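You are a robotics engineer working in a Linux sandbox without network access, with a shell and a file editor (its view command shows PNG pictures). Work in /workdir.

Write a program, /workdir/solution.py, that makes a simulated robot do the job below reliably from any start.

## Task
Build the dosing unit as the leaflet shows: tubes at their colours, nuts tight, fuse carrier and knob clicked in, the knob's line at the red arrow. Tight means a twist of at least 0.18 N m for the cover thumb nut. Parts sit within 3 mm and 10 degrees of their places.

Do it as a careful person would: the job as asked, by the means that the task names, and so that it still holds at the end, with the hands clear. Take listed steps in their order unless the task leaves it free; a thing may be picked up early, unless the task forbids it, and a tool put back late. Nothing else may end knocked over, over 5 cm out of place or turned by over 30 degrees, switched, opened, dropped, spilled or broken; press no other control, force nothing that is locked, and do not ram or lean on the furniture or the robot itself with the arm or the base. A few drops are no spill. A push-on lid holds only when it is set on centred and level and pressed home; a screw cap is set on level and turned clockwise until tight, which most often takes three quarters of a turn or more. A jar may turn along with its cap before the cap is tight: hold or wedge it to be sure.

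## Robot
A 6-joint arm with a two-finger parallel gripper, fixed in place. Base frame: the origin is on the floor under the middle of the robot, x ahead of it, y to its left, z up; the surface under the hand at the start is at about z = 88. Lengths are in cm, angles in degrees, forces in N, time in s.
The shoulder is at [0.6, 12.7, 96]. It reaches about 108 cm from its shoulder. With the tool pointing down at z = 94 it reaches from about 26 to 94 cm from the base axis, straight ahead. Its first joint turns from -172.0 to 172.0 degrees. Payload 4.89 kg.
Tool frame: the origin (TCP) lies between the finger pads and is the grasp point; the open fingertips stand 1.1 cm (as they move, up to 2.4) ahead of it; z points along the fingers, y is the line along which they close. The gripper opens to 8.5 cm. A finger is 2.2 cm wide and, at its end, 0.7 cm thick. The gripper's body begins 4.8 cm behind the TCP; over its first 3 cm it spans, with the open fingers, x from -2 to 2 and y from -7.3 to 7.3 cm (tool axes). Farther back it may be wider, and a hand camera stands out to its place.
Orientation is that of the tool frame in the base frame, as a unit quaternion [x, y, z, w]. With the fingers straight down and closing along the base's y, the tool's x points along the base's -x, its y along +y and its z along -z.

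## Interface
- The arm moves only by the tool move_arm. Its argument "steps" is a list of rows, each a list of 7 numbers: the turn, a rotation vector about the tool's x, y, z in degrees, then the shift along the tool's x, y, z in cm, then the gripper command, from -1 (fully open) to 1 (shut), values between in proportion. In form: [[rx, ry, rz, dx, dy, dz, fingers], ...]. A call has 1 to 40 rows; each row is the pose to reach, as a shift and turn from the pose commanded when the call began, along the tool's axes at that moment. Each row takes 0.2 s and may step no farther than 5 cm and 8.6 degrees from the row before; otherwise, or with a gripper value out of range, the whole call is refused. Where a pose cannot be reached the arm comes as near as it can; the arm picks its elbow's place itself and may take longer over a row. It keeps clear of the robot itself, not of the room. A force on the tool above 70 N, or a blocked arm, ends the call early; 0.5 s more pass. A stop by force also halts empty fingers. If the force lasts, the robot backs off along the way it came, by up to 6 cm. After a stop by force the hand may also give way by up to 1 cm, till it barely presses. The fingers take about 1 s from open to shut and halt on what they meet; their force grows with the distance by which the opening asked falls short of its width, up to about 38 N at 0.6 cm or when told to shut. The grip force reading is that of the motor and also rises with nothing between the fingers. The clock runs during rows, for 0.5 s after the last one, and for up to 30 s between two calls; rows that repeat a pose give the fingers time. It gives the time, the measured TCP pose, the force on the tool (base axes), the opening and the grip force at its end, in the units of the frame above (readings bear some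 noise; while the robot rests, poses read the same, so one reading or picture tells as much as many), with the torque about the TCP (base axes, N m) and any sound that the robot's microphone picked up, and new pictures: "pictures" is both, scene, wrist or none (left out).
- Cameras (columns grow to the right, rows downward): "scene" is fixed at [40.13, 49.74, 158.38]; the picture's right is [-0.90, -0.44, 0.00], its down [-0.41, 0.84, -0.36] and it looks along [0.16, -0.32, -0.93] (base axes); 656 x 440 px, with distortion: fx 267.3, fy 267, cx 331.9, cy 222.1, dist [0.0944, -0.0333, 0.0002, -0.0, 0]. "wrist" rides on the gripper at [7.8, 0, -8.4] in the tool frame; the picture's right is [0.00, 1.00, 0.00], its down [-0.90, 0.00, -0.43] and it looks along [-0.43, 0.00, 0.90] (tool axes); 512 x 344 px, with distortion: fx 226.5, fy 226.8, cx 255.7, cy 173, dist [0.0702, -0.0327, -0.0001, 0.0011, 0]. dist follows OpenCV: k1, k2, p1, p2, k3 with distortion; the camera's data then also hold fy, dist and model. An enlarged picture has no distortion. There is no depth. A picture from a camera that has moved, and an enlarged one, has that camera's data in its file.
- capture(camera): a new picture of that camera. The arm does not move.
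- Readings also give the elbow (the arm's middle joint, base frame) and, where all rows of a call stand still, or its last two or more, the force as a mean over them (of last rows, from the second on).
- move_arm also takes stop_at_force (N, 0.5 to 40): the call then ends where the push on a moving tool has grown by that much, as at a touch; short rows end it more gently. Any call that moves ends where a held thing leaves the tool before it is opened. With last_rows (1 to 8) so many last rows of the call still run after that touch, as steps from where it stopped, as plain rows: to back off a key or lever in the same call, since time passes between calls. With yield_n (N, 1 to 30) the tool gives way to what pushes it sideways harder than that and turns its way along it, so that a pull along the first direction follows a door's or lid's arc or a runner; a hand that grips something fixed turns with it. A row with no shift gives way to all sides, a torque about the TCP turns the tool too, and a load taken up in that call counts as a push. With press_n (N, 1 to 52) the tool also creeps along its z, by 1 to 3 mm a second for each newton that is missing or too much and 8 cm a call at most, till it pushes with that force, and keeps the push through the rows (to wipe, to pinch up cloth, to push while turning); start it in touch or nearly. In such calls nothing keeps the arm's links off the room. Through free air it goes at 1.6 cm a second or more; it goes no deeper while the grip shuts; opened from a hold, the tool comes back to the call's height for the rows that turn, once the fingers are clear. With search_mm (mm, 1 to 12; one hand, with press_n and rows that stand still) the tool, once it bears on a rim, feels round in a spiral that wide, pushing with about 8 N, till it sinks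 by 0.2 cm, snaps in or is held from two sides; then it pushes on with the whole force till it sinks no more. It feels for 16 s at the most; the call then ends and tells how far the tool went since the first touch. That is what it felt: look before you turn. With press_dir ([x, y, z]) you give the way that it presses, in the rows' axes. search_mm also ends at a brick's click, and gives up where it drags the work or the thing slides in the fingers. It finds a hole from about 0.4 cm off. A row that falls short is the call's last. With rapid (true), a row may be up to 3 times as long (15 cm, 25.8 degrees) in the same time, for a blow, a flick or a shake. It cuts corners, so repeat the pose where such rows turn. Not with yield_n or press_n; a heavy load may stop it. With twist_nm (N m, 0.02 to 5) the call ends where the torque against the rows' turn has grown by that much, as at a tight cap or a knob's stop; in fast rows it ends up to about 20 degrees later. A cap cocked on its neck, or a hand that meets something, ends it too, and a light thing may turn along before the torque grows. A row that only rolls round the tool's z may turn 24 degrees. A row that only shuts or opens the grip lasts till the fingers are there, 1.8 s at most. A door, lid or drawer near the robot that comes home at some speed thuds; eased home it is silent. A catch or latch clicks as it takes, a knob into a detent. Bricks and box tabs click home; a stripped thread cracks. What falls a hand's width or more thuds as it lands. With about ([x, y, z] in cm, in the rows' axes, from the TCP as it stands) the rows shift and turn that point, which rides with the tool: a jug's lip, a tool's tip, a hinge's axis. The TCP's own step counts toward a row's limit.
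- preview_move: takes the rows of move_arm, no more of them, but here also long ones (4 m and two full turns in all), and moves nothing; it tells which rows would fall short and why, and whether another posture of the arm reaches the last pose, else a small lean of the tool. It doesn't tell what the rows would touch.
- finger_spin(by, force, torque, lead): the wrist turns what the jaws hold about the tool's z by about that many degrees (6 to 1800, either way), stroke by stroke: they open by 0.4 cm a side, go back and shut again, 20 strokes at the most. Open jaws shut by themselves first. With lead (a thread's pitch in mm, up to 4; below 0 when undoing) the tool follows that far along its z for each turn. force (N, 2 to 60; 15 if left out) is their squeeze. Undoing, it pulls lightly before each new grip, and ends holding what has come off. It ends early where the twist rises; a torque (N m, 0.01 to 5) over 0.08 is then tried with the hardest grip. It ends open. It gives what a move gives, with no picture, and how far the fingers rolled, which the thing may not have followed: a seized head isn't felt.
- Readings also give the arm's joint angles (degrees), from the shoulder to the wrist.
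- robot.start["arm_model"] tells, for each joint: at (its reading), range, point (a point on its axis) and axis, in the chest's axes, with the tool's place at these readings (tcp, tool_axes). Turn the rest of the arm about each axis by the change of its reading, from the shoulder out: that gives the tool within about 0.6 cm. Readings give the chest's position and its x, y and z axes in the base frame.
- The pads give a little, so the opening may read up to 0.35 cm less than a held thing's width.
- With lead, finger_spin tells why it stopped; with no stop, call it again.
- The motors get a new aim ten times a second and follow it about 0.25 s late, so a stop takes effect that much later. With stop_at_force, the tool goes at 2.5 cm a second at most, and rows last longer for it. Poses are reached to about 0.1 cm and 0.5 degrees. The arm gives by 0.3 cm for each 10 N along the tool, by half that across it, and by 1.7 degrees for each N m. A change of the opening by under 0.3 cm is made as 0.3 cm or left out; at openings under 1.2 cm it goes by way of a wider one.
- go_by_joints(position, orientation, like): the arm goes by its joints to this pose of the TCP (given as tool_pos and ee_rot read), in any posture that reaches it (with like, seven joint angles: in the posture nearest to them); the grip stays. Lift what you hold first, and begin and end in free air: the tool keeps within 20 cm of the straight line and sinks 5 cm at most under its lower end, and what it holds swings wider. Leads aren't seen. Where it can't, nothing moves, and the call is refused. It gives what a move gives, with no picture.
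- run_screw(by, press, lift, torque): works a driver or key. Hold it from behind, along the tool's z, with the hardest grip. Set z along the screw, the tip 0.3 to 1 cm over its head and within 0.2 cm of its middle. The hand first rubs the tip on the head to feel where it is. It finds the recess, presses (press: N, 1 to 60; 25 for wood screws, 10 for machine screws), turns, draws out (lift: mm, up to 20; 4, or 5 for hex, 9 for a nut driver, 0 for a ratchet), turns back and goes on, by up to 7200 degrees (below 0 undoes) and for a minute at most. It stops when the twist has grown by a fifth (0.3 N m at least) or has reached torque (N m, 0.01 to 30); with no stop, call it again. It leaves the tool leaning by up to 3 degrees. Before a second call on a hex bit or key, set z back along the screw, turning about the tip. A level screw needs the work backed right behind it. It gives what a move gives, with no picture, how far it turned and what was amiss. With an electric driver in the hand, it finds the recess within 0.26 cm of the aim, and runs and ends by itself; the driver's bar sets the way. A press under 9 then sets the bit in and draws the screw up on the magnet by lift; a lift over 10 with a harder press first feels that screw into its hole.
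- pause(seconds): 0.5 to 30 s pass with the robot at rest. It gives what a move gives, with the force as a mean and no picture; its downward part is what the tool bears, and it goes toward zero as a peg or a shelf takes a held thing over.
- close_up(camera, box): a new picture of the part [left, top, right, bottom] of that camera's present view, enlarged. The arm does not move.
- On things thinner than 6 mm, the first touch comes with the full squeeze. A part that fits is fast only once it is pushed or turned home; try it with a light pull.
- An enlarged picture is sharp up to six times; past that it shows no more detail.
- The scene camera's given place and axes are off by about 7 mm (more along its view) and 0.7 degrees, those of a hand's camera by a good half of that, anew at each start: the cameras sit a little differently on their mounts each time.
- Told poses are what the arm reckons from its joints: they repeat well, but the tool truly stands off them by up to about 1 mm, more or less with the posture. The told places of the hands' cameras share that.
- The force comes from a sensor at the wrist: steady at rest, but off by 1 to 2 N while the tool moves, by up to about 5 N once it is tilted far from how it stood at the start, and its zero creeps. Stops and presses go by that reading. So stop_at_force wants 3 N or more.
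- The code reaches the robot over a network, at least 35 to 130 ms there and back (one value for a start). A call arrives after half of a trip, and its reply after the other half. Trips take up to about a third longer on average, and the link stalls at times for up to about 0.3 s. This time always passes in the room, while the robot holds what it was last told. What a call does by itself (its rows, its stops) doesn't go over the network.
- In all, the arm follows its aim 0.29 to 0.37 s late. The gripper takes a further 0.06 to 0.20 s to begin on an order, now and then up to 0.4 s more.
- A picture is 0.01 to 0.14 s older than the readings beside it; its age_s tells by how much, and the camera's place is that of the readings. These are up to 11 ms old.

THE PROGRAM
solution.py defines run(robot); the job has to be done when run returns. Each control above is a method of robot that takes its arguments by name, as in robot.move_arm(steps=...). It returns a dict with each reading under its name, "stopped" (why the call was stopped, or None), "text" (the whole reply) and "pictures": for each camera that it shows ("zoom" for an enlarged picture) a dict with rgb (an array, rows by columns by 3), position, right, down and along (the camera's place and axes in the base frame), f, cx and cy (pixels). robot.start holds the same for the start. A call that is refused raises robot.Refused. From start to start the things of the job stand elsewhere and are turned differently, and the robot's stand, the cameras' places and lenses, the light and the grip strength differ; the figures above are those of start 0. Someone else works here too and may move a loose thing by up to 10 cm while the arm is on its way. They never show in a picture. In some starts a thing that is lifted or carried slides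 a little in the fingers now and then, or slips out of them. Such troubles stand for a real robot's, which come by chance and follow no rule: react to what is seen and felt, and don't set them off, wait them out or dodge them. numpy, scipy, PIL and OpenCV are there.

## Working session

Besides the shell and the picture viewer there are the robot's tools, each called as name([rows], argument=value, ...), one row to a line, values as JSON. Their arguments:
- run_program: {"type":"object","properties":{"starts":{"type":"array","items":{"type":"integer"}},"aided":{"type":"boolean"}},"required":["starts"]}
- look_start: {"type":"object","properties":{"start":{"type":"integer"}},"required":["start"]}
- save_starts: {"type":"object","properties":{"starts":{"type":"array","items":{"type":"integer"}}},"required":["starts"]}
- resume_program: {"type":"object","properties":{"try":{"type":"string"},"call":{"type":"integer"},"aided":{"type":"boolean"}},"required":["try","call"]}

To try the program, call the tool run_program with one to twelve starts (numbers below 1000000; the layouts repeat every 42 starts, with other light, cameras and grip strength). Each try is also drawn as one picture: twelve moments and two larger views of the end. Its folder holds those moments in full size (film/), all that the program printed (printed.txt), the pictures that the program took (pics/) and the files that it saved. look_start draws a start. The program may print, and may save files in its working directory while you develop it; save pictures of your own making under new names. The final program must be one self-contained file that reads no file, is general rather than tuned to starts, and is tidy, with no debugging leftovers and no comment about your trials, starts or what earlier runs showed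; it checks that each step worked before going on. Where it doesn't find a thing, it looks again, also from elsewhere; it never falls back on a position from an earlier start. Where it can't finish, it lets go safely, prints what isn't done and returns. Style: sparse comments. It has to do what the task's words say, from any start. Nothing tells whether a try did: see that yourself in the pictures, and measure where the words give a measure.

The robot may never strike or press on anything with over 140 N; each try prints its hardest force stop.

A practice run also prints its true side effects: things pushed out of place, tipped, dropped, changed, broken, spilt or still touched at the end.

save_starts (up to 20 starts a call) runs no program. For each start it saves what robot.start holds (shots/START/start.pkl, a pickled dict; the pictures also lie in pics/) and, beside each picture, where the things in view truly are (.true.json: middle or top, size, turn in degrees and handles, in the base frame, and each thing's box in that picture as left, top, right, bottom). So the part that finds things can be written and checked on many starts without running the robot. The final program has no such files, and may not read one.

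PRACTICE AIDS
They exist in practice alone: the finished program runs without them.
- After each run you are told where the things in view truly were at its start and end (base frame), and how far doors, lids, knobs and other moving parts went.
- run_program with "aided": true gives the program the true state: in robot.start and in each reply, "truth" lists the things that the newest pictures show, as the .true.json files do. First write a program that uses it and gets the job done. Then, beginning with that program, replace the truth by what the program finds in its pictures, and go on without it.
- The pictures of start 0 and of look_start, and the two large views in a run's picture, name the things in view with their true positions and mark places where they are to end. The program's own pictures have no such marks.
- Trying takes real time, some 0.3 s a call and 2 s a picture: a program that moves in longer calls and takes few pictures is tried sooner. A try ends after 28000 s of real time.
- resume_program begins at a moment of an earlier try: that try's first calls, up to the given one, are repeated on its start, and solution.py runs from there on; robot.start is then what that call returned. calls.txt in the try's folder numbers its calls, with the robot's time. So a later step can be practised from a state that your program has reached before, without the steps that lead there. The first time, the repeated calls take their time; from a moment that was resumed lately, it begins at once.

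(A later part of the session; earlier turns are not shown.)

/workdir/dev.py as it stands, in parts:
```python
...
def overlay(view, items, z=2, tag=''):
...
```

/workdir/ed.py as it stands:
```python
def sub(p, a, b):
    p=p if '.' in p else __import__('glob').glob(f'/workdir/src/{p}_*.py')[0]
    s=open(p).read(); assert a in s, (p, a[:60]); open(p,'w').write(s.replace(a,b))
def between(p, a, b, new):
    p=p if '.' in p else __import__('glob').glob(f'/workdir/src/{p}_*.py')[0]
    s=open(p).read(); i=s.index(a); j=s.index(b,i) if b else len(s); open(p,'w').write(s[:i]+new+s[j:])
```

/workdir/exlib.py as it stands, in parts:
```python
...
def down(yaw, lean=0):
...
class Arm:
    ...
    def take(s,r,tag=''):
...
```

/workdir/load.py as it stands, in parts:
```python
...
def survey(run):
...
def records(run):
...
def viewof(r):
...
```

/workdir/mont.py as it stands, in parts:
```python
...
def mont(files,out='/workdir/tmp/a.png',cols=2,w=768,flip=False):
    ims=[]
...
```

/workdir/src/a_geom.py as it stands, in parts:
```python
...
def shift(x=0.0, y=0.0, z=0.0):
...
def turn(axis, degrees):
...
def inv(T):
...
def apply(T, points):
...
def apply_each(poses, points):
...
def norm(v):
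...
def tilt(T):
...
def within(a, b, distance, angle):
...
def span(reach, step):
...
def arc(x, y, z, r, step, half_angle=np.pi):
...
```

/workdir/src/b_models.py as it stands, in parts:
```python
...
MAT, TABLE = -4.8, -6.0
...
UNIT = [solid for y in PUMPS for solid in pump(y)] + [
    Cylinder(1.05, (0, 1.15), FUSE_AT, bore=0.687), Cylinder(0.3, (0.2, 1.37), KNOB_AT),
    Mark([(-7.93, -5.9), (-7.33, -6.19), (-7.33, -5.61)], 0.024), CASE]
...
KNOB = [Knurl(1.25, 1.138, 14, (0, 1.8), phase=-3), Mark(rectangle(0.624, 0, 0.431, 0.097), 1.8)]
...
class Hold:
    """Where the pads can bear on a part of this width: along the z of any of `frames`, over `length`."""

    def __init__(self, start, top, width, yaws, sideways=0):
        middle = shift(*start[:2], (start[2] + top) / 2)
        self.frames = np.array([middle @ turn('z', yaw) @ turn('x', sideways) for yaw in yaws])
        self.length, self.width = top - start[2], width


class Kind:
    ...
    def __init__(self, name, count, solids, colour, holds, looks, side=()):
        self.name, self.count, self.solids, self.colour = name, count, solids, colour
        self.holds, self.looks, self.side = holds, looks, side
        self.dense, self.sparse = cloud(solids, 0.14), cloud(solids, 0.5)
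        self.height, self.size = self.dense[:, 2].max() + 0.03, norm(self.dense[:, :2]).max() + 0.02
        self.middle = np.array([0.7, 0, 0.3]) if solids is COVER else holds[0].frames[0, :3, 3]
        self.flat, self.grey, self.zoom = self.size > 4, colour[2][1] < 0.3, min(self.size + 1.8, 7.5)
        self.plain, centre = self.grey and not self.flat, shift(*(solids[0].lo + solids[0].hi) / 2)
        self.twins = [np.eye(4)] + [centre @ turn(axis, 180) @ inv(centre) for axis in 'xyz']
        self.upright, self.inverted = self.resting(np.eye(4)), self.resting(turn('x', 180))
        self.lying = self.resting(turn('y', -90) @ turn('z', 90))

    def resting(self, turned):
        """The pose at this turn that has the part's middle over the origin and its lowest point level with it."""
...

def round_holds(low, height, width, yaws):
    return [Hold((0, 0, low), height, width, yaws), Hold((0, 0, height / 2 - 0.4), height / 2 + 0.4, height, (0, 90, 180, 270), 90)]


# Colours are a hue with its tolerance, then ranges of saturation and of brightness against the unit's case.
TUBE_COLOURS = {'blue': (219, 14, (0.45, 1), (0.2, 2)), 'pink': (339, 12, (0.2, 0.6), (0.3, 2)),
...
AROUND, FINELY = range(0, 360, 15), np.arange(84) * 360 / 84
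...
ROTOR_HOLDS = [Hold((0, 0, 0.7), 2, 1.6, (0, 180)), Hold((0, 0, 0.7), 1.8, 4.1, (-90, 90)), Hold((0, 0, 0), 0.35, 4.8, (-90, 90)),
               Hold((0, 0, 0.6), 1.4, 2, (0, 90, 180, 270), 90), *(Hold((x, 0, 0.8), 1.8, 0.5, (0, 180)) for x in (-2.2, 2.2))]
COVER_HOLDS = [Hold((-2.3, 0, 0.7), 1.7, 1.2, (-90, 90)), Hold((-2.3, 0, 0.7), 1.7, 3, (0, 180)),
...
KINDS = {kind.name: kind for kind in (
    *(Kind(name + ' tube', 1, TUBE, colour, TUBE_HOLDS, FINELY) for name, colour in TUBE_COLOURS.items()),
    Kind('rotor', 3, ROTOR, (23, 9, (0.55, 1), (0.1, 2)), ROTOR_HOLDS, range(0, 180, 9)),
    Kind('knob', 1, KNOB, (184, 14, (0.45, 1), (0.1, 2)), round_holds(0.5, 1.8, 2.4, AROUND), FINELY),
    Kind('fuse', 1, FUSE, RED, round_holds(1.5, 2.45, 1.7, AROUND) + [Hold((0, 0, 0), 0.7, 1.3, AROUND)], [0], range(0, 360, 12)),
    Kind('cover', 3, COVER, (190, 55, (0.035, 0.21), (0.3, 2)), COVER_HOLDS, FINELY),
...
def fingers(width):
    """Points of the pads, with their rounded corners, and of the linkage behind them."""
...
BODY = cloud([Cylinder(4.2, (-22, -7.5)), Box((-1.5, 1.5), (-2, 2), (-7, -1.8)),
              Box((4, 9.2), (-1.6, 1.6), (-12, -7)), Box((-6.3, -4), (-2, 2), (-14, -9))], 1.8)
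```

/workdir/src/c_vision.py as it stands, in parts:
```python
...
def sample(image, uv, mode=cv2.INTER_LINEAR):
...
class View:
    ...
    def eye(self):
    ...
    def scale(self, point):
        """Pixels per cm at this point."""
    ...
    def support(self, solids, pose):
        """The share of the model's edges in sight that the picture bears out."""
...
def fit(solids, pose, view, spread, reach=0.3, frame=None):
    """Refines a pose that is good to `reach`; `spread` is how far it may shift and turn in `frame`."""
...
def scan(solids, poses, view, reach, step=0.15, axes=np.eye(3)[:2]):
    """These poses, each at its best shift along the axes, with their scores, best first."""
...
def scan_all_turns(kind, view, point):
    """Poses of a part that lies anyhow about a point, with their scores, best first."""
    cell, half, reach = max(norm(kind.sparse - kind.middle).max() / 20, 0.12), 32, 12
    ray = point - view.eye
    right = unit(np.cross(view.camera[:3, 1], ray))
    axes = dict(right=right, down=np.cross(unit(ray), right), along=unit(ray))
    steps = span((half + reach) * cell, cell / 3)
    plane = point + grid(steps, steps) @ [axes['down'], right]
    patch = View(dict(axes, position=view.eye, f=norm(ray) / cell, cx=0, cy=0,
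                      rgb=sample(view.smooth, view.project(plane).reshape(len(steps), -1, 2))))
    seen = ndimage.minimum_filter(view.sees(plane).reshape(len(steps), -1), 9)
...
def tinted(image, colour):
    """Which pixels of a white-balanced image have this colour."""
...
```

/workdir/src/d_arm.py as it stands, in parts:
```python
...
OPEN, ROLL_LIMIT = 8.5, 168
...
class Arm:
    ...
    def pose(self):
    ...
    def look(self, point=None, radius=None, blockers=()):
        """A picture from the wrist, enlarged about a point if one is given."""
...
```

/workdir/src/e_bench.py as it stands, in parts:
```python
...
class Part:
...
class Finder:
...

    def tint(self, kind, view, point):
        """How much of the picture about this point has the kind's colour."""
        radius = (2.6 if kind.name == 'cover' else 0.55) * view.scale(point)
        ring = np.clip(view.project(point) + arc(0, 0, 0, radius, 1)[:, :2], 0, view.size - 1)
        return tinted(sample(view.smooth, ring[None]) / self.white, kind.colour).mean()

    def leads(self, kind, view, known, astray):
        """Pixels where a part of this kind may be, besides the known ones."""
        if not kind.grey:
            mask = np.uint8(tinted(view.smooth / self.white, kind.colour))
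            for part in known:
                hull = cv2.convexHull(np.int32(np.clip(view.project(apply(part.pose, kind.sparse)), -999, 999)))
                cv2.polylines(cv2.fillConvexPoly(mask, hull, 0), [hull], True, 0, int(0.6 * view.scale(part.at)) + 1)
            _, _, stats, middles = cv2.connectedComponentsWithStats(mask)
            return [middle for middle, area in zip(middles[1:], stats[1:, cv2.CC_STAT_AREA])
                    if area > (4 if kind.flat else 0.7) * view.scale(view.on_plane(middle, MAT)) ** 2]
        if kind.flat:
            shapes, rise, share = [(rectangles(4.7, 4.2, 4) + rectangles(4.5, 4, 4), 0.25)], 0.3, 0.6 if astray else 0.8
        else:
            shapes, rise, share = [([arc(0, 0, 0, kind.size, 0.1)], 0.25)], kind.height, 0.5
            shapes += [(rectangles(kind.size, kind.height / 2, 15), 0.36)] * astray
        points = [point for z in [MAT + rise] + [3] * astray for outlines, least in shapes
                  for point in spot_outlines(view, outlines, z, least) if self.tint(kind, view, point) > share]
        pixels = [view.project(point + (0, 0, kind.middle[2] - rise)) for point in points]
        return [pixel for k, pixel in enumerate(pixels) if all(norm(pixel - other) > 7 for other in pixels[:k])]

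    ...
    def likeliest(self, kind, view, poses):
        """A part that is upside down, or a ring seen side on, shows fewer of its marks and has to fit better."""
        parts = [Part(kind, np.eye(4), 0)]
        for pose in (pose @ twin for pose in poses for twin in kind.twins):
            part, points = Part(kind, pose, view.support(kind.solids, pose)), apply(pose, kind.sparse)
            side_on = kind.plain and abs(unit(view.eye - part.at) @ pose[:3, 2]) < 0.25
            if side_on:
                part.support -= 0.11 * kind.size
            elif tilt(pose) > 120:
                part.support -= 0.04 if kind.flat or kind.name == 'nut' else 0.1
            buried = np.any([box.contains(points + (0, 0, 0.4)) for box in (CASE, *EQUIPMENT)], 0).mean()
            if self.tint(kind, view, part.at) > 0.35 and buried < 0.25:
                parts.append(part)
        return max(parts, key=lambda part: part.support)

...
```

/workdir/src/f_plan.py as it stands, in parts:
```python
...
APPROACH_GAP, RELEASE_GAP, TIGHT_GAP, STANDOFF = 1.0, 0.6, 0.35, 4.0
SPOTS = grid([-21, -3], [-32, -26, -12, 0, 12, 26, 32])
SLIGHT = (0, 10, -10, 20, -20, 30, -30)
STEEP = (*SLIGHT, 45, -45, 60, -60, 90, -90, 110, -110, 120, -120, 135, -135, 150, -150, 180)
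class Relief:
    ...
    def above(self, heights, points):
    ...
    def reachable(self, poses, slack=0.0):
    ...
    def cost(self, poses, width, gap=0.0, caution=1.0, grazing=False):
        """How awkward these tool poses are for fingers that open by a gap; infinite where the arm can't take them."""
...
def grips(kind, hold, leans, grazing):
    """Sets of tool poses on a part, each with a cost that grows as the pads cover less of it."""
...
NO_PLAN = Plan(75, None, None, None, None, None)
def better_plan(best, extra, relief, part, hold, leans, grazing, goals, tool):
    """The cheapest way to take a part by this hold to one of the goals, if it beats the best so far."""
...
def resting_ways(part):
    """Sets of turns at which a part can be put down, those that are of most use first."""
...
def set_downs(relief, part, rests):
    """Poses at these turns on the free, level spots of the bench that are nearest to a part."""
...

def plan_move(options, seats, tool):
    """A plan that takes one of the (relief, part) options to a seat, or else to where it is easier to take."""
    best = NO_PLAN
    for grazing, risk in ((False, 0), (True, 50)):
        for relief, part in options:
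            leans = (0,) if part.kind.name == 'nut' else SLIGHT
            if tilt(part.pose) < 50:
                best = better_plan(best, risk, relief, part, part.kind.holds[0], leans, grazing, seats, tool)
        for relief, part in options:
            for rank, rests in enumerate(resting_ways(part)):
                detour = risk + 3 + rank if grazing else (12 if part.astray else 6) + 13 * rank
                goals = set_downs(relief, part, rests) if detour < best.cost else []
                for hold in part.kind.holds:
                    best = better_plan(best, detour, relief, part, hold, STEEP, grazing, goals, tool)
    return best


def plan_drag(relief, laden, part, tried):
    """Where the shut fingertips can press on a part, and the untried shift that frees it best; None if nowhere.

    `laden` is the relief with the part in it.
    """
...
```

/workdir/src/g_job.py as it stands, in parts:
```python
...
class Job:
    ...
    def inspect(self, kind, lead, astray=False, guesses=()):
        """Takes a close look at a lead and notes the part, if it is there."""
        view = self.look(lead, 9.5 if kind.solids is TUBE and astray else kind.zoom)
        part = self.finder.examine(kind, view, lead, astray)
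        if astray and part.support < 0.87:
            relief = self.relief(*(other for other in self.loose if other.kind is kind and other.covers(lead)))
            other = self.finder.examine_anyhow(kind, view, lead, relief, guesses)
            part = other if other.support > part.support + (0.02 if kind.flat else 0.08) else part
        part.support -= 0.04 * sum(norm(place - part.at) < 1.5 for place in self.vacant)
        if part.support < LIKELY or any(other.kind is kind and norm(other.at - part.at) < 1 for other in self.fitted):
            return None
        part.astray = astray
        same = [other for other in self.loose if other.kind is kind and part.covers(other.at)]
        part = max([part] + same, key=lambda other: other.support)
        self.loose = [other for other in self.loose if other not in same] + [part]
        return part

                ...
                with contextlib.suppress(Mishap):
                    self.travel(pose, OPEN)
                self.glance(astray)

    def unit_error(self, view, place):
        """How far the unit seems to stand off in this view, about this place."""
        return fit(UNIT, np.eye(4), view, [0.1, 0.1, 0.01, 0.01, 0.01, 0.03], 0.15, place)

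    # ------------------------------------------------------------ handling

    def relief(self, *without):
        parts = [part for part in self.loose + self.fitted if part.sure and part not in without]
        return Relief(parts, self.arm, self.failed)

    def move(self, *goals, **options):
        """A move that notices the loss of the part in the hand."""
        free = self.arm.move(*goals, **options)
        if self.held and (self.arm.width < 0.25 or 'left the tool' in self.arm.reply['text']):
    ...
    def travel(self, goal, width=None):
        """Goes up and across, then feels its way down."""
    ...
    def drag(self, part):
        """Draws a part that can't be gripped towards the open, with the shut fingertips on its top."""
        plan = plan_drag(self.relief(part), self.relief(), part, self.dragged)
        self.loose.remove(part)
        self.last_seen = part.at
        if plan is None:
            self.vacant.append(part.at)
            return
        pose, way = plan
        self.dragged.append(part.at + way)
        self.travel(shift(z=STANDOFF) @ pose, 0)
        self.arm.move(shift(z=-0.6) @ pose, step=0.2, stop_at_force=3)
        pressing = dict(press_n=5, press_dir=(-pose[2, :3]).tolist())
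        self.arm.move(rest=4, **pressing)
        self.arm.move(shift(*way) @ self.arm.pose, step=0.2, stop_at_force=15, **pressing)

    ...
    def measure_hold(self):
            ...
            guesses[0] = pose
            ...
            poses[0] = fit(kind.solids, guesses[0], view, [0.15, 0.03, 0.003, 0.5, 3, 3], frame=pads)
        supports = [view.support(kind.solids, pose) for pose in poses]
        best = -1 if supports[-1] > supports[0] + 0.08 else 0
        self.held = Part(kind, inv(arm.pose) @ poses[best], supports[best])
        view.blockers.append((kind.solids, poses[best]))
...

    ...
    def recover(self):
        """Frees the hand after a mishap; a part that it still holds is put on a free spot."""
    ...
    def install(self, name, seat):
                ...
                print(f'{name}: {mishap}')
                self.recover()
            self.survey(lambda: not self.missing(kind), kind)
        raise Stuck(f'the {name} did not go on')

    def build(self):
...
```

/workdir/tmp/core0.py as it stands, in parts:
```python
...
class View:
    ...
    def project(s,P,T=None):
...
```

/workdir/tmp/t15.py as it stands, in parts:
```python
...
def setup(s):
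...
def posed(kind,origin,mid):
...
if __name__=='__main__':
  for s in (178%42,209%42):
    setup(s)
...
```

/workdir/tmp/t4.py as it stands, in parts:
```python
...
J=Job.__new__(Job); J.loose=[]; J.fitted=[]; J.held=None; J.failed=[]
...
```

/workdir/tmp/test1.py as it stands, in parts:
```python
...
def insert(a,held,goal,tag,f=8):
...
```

```bash
cd /workdir && cat > tmp/t16.py <<'E'
exec(open('/workdir/tmp/t15.py').read().split("if __name__")[0])
setup(41)
def diag(part):
    rel=J.relief(part); print(part.kind.name,part.at)
    for hold in part.kind.holds:
      for grazing in (False,True):
        rows=[]
        for weak,poses in grips(part.kind,hold,STEEP,grazing):
            P=part.pose@poses; gap=TIGHT_GAP if grazing else APPROACH_GAP
            ok=(180-tilt(P)<78)&(np.abs(P[:,2,1])<.75); P=P[ok]
            if not len(P): continue
            re=rel.reachable(P)&rel.reachable(shift(z=STANDOFF)@P)
            body=rel.above(rel.wide,apply_each(P,BODY)).min(1)
            pts=apply_each(P,np.vstack([fingers(hold.width),fingers(min(hold.width+gap,OPEN))]))
            room=rel.above(rel.core if grazing else rel.near,pts).min(1)
            rows.append(np.c_[re,body>.5,room>.1,weak+rel.cost(P,hold.width,gap,1,grazing),room])
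        if not rows: print('  none',hold.width); continue
        R=np.vstack(rows); a,b,c=(R[:,i]>0 for i in range(3))
        print('  w',hold.width,'graz',grazing,len(R),'reach',a.sum(),'body',b.sum(),'room',c.sum(),'r&b',(a&b).sum(),'r&room',(a&c).sum(),'b&room',(b&c).sum(),'all',(a&b&c).sum(),'min',R[:,3].min().round(1),'bestroom',R[a&b,4].max(initial=-9).round(2))
diag(posed('nut',(20.55,-3.57,-4.87),(20.08,-3.21,-4.2)))
diag(posed('knob',(20.21,1.17,-4.58),(19.77,2.03,-3.96)))
diag(posed('knob',(20.47,1.16,-4.95),(20.08,2.08,-4.38)))
for n,x in (('nut',20.1),('knob',20.1),('roller',19.95)): diag(Part(KINDS[n],shift(x,10,TABLE+.2*(n in('nut','knob')))@turn('z',90)@KINDS[n].lying))
E
export OMP_NUM_THREADS=1 OPENBLAS_NUM_THREADS=1; timeout 400 python3 tmp/t16.py
```

```text
Traceback (most recent call last):
  File "/workdir/tmp/t16.py", line 1, in <module>
    exec(open('/workdir/tmp/t15.py').read().split("if __name__")[0])
    ~~~~^^^^^^^^^^^^^^^^^^^^^^^^^^^^^^^^^^^^^^^^^^^^^^^^^^^^^^^^^^^^
  File "<string>", line 1
    exec(open('/workdir/tmp/t4.py').read().split("
                                                 ^
SyntaxError: unterminated string literal (detected at line 1)
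```

```bash
cd /workdir && sed -i '1s/.*/exec(open("\/workdir\/tmp\/t15.py").read().rsplit("if __name__",1)[0])/' tmp/t16.py && export OMP_NUM_THREADS=1 OPENBLAS_NUM_THREADS=1; timeout 400 python3 tmp/t16.py
```

```text
shoulder [-69.17  -1.3    2.  ]
nut [20.08 -3.21 -4.2 ]
  w 2.5 graz False 9688 reach 2675 body 3150 room 0 r&b 1846 r&room 0 b&room 0 all 0 min inf bestroom -0.34
  w 2.5 graz True 20000 reach 5068 body 7312 room 26 r&b 3504 r&room 0 b&room 2 all 0 min inf bestroom 0.05
  w 1.4 graz False 1976 reach 0 body 0 room 0 r&b 0 r&room 0 b&room 0 all 0 min inf bestroom -9.0
  w 1.4 graz True 3840 reach 0 body 0 room 0 r&b 0 r&room 0 b&room 0 all 0 min inf bestroom -9.0
knob [19.77  2.03 -3.96]
  w 2.4 graz False 9664 reach 2446 body 2920 room 0 r&b 1851 r&room 0 b&room 0 all 0 min inf bestroom -0.16
  w 2.4 graz True 19934 reach 4634 body 6157 room 0 r&b 3510 r&room 0 b&room 0 all 0 min inf bestroom 0.04
  w 1.8 graz False 1976 reach 337 body 162 room 0 r&b 162 r&room 0 b&room 0 all 0 min inf bestroom -0.66
  w 1.8 graz True 3840 reach 643 body 302 room 0 r&b 302 r&room 0 b&room 0 all 0 min inf bestroom -0.13
knob [20.08  2.08 -4.38]
  w 2.4 graz False 7422 reach 2282 body 1691 room 0 r&b 1235 r&room 0 b&room 0 all 0 min inf bestroom -0.81
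  w 2.4 graz True 15320 reach 4326 body 3269 room 0 r&b 2343 r&room 0 b&room 0 all 0 min inf bestroom -0.61
  w 1.8 graz False 1976 reach 319 body 124 room 0 r&b 124 r&room 0 b&room 0 all 0 min inf bestroom -1.07
  w 1.8 graz True 3840 reach 605 body 236 room 0 r&b 236 r&room 0 b&room 0 all 0 min inf bestroom -0.51
nut [20.1  10.   -4.48]
  w 2.5 graz False 3800 reach 1002 body 756 room 0 r&b 671 r&room 0 b&room 0 all 0 min inf bestroom -0.87
  w 2.5 graz True 7216 reach 1900 body 1436 room 0 r&b 1271 r&room 0 b&room 0 all 0 min inf bestroom -0.66
  w 1.4 graz False 1976 reach 0 body 309 room 128 r&b 0 r&room 0 b&room 8 all 0 min inf bestroom -9.0
  w 1.4 graz True 3840 reach 0 body 587 room 572 r&b 0 r&room 0 b&room 90 all 0 min inf bestroom -9.0
knob [20.1  10.   -4.55]
  w 2.4 graz False 6538 reach 1072 body 1096 room 0 r&b 650 r&room 0 b&room 0 all 0 min inf bestroom -0.92
  w 2.4 graz True 12390 reach 2026 body 2074 room 0 r&b 1229 r&room 0 b&room 0 all 0 min inf bestroom -0.7
  w 1.8 graz False 1976 reach 0 body 307 room 93 r&b 0 r&room 0 b&room 4 all 0 min inf bestroom -9.0
  w 1.8 graz True 3840 reach 0 body 583 room 457 r&b 0 r&room 0 b&room 62 all 0 min inf bestroom -9.0
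roller [19.95 10.   -5.1 ]
  w 1.78 graz False 6706 reach 1066 body 838 room 0 r&b 510 r&room 0 b&room 0 all 0 min inf bestroom -1.34
  w 1.78 graz True 12684 reach 2018 body 1572 room 0 r&b 956 r&room 0 b&room 0 all 0 min inf bestroom -1.09
  w 1.67 graz False 1976 reach 0 body 300 room 4 r&b 0 r&room 0 b&room 0 all 0 min inf bestroom -9.0
  w 1.67 graz True 3840 reach 0 body 574 room 55 r&b 0 r&room 0 b&room 8 all 0 min inf bestroom -9.0
```

```bash
cd /workdir && cat > tmp/e1.py <<'E'
import sys; sys.path.insert(0,'.')
from ed import *
sub('b','''    def __init__(self, start, top, width, yaws, sideways=0):
        middle = shift(*start[:2], (start[2] + top) / 2)
        self.frames = np.array([middle @ turn('z', yaw) @ turn('x', sideways) for yaw in yaws])
''','''    def __init__(self, start, top, width, yaws, tips=(0,), frame=np.eye(4)):
        middle = frame @ shift(*start[:2], (start[2] + top) / 2)
        self.frames = np.array([middle @ turn('z', yaw) @ turn('x', tip) for yaw in yaws for tip in tips])
''')
sub('b','''        self.plain, centre = self.grey and not self.flat, shift(*(solids[0].lo + solids[0].hi) / 2)
        self.twins = [np.eye(4)] + [centre @ turn(axis, 180) @ inv(centre) for axis in 'xyz']
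''','''        self.plain, self.radius = self.grey and not self.flat, norm(self.sparse - self.middle).max()
        centre = shift(*(solids[0].lo + solids[0].hi) / 2)
        self.tooth_turns = [turn('z', 360 * k / 14) for k in range(1, 14) if solids is KNOB]
        self.twins = [np.eye(4), *self.tooth_turns, *(centre @ turn(axis, 180) @ inv(centre) for axis in 'xyz')]
''')
between('b','def round_holds','# Colours are','''def end_hold(height):
    return Hold((0, 0, height / 2 - 0.4), height / 2 + 0.4, height, (0, 90, 180, 270), (90, -90))


def round_holds(low, height, width, yaws):
    return [Hold((0, 0, low), height, width, yaws), end_hold(height)]


''')
sub('b',"Hold((0, 0, 0.6), 1.4, 2, (0, 90, 180, 270), 90), ","end_hold(2), ")
sub('c',"max(norm(kind.sparse - kind.middle).max() / 20, 0.12)","max(kind.radius / 20, 0.12)")
between('e','    def tint(','    def leads','''    def tint(self, kind, view, point, radius=None):
        """How much of the picture on a ring about this point has the kind's colour."""
        radius = (radius or (2.6 if kind.name == 'cover' else 0.55)) * view.scale(point)
        ring = np.clip(view.project(point) + arc(0, 0, 0, radius, 1)[:, :2], 0, view.size - 1)
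        return tinted(sample(view.smooth, ring[None]) / self.white, kind.colour).mean()

''')
sub('e','''            if self.tint(kind, view, part.at) > 0.35 and buried < 0.25:
''','''            distinct_colour = kind.grey or kind.flat or self.tint(kind, view, part.at, kind.radius + 0.3) < 0.2
            if self.tint(kind, view, part.at) > 0.35 and distinct_colour and buried < 0.25:
''')
sub('f','''def plan_move(''','''def pinches(part):
    """Level holds across a part just as it lies, whatever the pads then bear on."""
    for yaw in AROUND:
        frame = inv(part.pose) @ shift(*part.at) @ turn('z', yaw)
        across = apply(inv(frame), part.kind.dense)[:, 1]
        yield Hold((0, (across.min() + across.max()) / 2, -0.2), 0.6, np.ptp(across) + 0.06, [0], frame=frame)


def plan_move(''')
sub('f','''                    best = better_plan(best, detour, relief, part, hold, STEEP, grazing, goals, tool)
    return best
''','''                    best = better_plan(best, detour, relief, part, hold, STEEP, grazing, goals, tool)
            if risk + 35 - 30 * grazing < best.cost and not part.kind.flat:
                rests = np.array([part.kind.resting(turn('z', yaw) @ shift(*-part.pose[:3, 3]) @ part.pose) for yaw in SLIGHT])
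                goals = set_downs(relief, part, rests)
                for hold in pinches(part):
                    best = better_plan(best, risk + 35 - 30 * grazing, relief, part, hold, STEEP[:9], grazing, goals, tool)
    return best
''')
sub('g',"norm(other.at - part.at) < 1 for other in self.fitted","norm(other.at - part.at) < 1.55 for other in self.fitted")
sub('g','''        plan = plan_drag(self.relief(part), self.relief(), part, self.dragged)
''','''        plan = plan_drag(self.relief(part), self.relief(), part, self.dragged) if part.sure else None
''')
sub('g','''        supports = [view.support(kind.solids, pose) for pose in poses]
        best = -1 if supports[-1] > supports[0] + 0.08 else 0
''','''        poses += [pose @ tooth for pose in poses for tooth in kind.tooth_turns]
        supports = [view.support(kind.solids, pose) for pose in poses]
        best = np.argmax([supports[0] + 0.08, *supports[1:]])
''')
sub('g','''    # ------------------------------------------------------------ handling
''','''    def follow_unit(self):
        """Takes the unit's frame anew if the unit has been pushed."""
        self.travel(down((-7, 0, 15), 0), OPEN)
        view = self.arm.look(blockers=[part.model for part in self.fitted])
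        for _, pose in scan(UNIT, [turn('z', yaw) for yaw in span(6, 1)], view, 3)[:1]:
            pose = fit(UNIT, pose, view, [0.5, 0.5, 0.01, 0.01, 0.01, 1])
            if not within(pose, np.eye(4), 0.15, 0.5) and view.support(UNIT, pose) > view.support(UNIT, np.eye(4)) + 0.15:
                self.arm.origin = self.arm.origin @ pose
                self.loose = [Part(part.kind, inv(pose) @ part.pose, part.support) for part in self.loose]

    # ------------------------------------------------------------ handling
''')
sub('g','''                self.recover()
            self.survey(''','''                self.recover()
                with contextlib.suppress(Mishap):
                    self.follow_unit()
            self.survey(''')
E
python3 tmp/e1.py; export OMP_NUM_THREADS=1 OPENBLAS_NUM_THREADS=1; sed -i 's/for s in (178%42,209%42):/for s in map(int,sys.argv[1:]):/' tmp/t15.py; (timeout 560 python3 tmp/t15.py 41 > tmp/o41.txt 2>&1 &  timeout 560 python3 tmp/t15.py 10 > tmp/o10.txt 2>&1; wait); cat tmp/o41.txt tmp/o10.txt
```

```text
shoulder [-69.17  -1.3    2.  ]
a nut [20.08 -3.21 -4.2 ] w2.76159290128436 c38.2 y0t10 T41 tip[-0.09  0.22  0.79] 11s None 0s
b nut [19.98 -3.23 -4.07] w2.7681301269192615 c37.3 y0t10 T41 tip[-0.21  0.36  0.86] 10s None 0s
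c knob [19.77  2.03 -3.96] w2.9004863824890363 c36.5 y0t10 T57 tip[-0.18  0.25  0.85] 11s None 0s
d knob [20.08  2.08 -4.38] w2.8641968055411247 c39.7 y0t10 T60 tip[-0.42 -0.05  1.13] 10s None 0s
lying nut [20.1  10.   -4.48] w1.4 c40.5 y0t10 T90 tip[0.15 0.08 0.7 ] 10s None 0s
lying nut [ 20.1  -18.    -4.48] w1.4 c43.8 y0t20 T90 tip[ 0.15 -0.04  0.7 ] 10s None 0s
lying knob [20.1  10.   -4.55] w1.8000000000000003 c41.1 y0t10 T90 tip[0.15 0.08 0.9 ] 10s None 0s
lying knob [ 20.1  -18.    -4.55] w1.8 c59.5 y0t20 T90 tip[0.1 0.3 0.9] 31s None 0s
lying roller [19.95 10.   -5.1 ] w1.6400000000000001 c65.0 y0t20 T90 tip[-0.32 -0.21  0.85] 31s None 0s
lying roller [ 19.95 -18.    -5.1 ] w1.67 c66.0 y-180t30 T90 tip[-0.3   0.12  0.83] 30s None 0s
lying fuse [19.9  10.   -5.16] NONE 39s ('y0t15', array([-0.6, -2.4,  0. ])) 17s
lying fuse [ 19.9  -18.    -5.16] NONE 36s ('y0t15', array([-0.6,  2.4,  0. ])) 17s
lying roller [20.6 10.  -5.1] NONE 31s None 12s
lying roller [ 20.6 -18.   -5.1] w1.6400000000000001 c70.6 y-180t30 T90 tip[0.38 0.14 0.85] 29s None 0s
shoulder [-64.22 -17.7    2.  ]
a nut [20.08 -3.21 -4.2 ] w2.76159290128436 c38.2 y0t10 T41 tip[-0.09  0.22  0.79] 11s None 0s
b nut [19.98 -3.23 -4.07] w2.7681301269192615 c37.3 y0t10 T41 tip[-0.21  0.36  0.86] 10s None 0s
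c knob [19.77  2.03 -3.96] w2.9004863824890363 c36.5 y0t10 T57 tip[-0.18  0.25  0.85] 11s None 0s
d knob [20.08  2.08 -4.38] w2.8641968055411247 c39.7 y0t10 T60 tip[-0.42 -0.05  1.13] 10s None 0s
lying nut [20.1  10.   -4.48] w1.4 c40.4 y0t10 T90 tip[0.15 0.08 0.7 ] 10s None 0s
lying nut [ 20.1  -18.    -4.48] w1.4 c43.8 y0t20 T90 tip[ 0.15 -0.04  0.7 ] 10s None 0s
lying knob [20.1  10.   -4.55] w1.8 c30.2 y0t0 T90 tip[0.8 0.1 0.9] 2s None 0s
lying knob [ 20.1  -18.    -4.55] w1.8 c59.5 y0t20 T90 tip[0.1 0.3 0.9] 31s None 0s
lying roller [19.95 10.   -5.1 ] w1.6400000000000001 c65.0 y0t20 T90 tip[-0.32 -0.21  0.85] 31s None 0s
lying roller [ 19.95 -18.    -5.1 ] NONE 30s ('y0t15', array([-0.6,  2.4,  0. ])) 12s
lying fuse [19.9  10.   -5.16] NONE 38s ('y0t15', array([-0.6, -2.4,  0. ])) 17s
lying fuse [ 19.9  -18.    -5.16] NONE 36s ('y0t15', array([-0.6,  2.4,  0. ])) 17s
lying roller [20.6 10.  -5.1] NONE 30s None 12s
lying roller [ 20.6 -18.   -5.1] NONE 29s None 11s
```

```bash
cd /workdir && cat > tmp/e1.py <<'E'
import sys; sys.path.insert(0,'.')
from ed import *
between('f','def pinches(','def plan_drag','''def pinches(part):
    """Level holds across a part just as it lies, whatever the pads then bear on."""
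    for yaw in range(0, 180, 15):
        frame = inv(part.pose) @ shift(*part.at) @ turn('z', yaw)
        across = apply(inv(frame), part.kind.dense)[:, 1]
        yield Hold((0, (across.min() + across.max()) / 2, -0.2), 0.6, np.ptp(across) + 0.06, (0, 180), frame=frame)


def detours(part):
    """Pairs of turns at which to put a part down and holds to take it by, in the order of their use."""
    ways = [(rests, part.kind.holds) for rests in resting_ways(part)]
    if not part.kind.flat and norm(SPOTS - part.at[:2]).min() > 3:
        as_it_lies = shift(*-part.pose[:3, 3]) @ part.pose
        ways.insert(2, (np.array([part.kind.resting(turn('z', yaw) @ as_it_lies) for yaw in SLIGHT]), pinches(part)))
    return ways


def plan_move(options, seats, tool):
    """A plan that takes one of the (relief, part) options to a seat, or else to where it is easier to take."""
    best = NO_PLAN
    for grazing, risk in ((False, 0), (True, 50)):
        for relief, part in options:
            leans = (0,) if part.kind.name == 'nut' else SLIGHT
            if tilt(part.pose) < 50:
                best = better_plan(best, risk, relief, part, part.kind.holds[0], leans, grazing, seats, tool)
        for relief, part in options:
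            for rank, (rests, holds) in enumerate(detours(part)):
                detour = risk + 3 + rank if grazing else (12 if part.astray else 6) + 13 * rank
                goals = set_downs(relief, part, rests) if detour < best.cost else []
                for hold in holds:
                    best = better_plan(best, detour, relief, part, hold, STEEP, grazing, goals, tool)
    return best


''')
E
python3 tmp/e1.py; export OMP_NUM_THREADS=1 OPENBLAS_NUM_THREADS=1; (timeout 500 python3 tmp/t2.py 20 > tmp/o2.txt 2>&1 &  timeout 500 python3 tmp/t15.py 41 > tmp/o41.txt 2>&1; wait); cut -c1-200 tmp/o2.txt; cut -c1-120 tmp/o41.txt
```

```text
rotor up w1.6 c2 y-160t0>y-180t0 T0 0s
rotor side w4.1 c16 y110t30>y105t60 T0 3s | w1.6 c1 y15t0>y0t0 T0 0s
rotor flip w2.752425067059605 c32 y0t0>y-10t0 T180 10s | w4.8 c31 y-80t60>y-160t30 T90 4s | w4.1 c22 y20t45>y75t45 T0 2s | w1.6 c1 y-15t0>y0t0 T0 0s
roller up w1.78 c1 y-10t0>y-0t0 T0 0s
roller side w1.78 c17 y110t31>y150t60 T0 2s | w1.78 c1 y15t0>y-0t0 T0 0s
roller flip w1.7639632390422257 c33 y0t0>y-10t0 T180 8s | w1.78 c54 y-5t0>y-5t0 T180 7s | w1.78 c54 y-5t0>y-5t0 T180 7s | w1.78 c54 y-5t0>y-5t0 T180 7s | w1.78 c54 y-5t0>y-5t0 T180 7s
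nut up w2.5 c1 y0t0>y0t0 T0 0s
nut side w2.5 c16 y-70t45>y-30t45 T0 2s | w2.5 c1 y10t0>y-20t0 T0 0s
nut flip w2.5 c31 y80t45>y150t45 T90 2s | w2.5 c19 y-30t30>y90t60 T0 3s | w2.5 c1 y10t0>y-20t0 T0 0s
knob up w2.4 c0 y-10t0>y-30t0 T0 1s
knob side w2.4 c15 y110t31>y150t60 T0 2s | w2.4 c0 y0t0>y-90t0 T0 1s
knob flip w2.4 c30 y80t45>y150t45 T90 2s | w2.4 c18 y-30t30>y90t60 T0 3s | w2.4 c0 y0t0>y-150t0 T0 1s
fuse up w1.7 c0 y5t0>y0t0 T0 1s
fuse side w1.7 c15 y110t31>y150t60 T0 3s | w1.7 c0 y0t0>y-15t0 T0 1s
fuse flip w1.3 c27 y80t45>y150t45 T90 4s | w1.7 c18 y-30t30>y-75t60 T0 3s | w1.7 c0 y0t0>y-15t0 T0 1s
cover up w1.2 c0 y-70t0>y-90t0 T0 0s
cover flip w8.4 c35 y-160t49>y-30t60 T60 3s | w1.2 c1 y-90t0>y-90t0 T0 0s
blue tube up w1.4 c0 y-70t0>y-90t0 T0 0s
blue tube flip w7.98 c32 y-160t54>y-30t60 T60 4s | w1.4 c1 y-90t0>y-90t0 T0 0s
shoulder [-69.17  -1.3    2.  ]
a nut [20.08 -3.21 -4.2 ] w2.76159290128436 c41.2 y0t10 T41 tip[-0.09  0.22  0.79] 9s None 0s
b nut [19.98 -3.23 -4.07] w2.7681301269192615 c40.3 y0t10 T41 tip[-0.21  0.36  0.86] 7s None 0s
c knob [19.77  2.03 -3.96] w2.9004863824890363 c39.5 y0t10 T57 tip[-0.18  0.25  0.85] 8s None 0s
d knob [20.08  2.08 -4.38] w2.8641968055411247 c42.7 y0t10 T60 tip[-0.42 -0.05  1.13] 8s None 0s
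lying nut [20.1  10.   -4.48] w1.4 c43.5 y0t10 T90 tip[0.15 0.08 0.7 ] 8s None 0s
lying nut [ 20.1  -18.    -4.48] w1.4 c46.8 y0t20 T90 tip[ 0.15 -0.04  0.7 ] 8s None 0s
lying knob [20.1  10.   -4.55] w1.8000000000000003 c44.1 y0t10 T90 tip[0.15 0.08 0.9 ] 9s None 0s
lying knob [ 20.1  -18.    -4.55] w1.8 c59.5 y0t20 T90 tip[0.1 0.3 0.9] 34s None 0s
lying roller [19.95 10.   -5.1 ] w1.6400000000000001 c65.0 y0t20 T90 tip[-0.32 -0.21  0.85] 33s None 0s
lying roller [ 19.95 -18.    -5.1 ] w1.67 c66.0 y-180t30 T90 tip[-0.3   0.12  0.83] 32s None 0s
lying fuse [19.9  10.   -5.16] NONE 41s ('y0t15', array([-0.6, -2.4,  0. ])) 18s
lying fuse [ 19.9  -18.    -5.16] NONE 38s ('y0t15', array([-0.6,  2.4,  0. ])) 17s
lying roller [20.6 10.  -5.1] NONE 31s None 11s
lying roller [ 20.6 -18.   -5.1] w1.6400000000000001 c70.6 y-180t30 T90 tip[0.38 0.14 0.85] 31s None 0s
```

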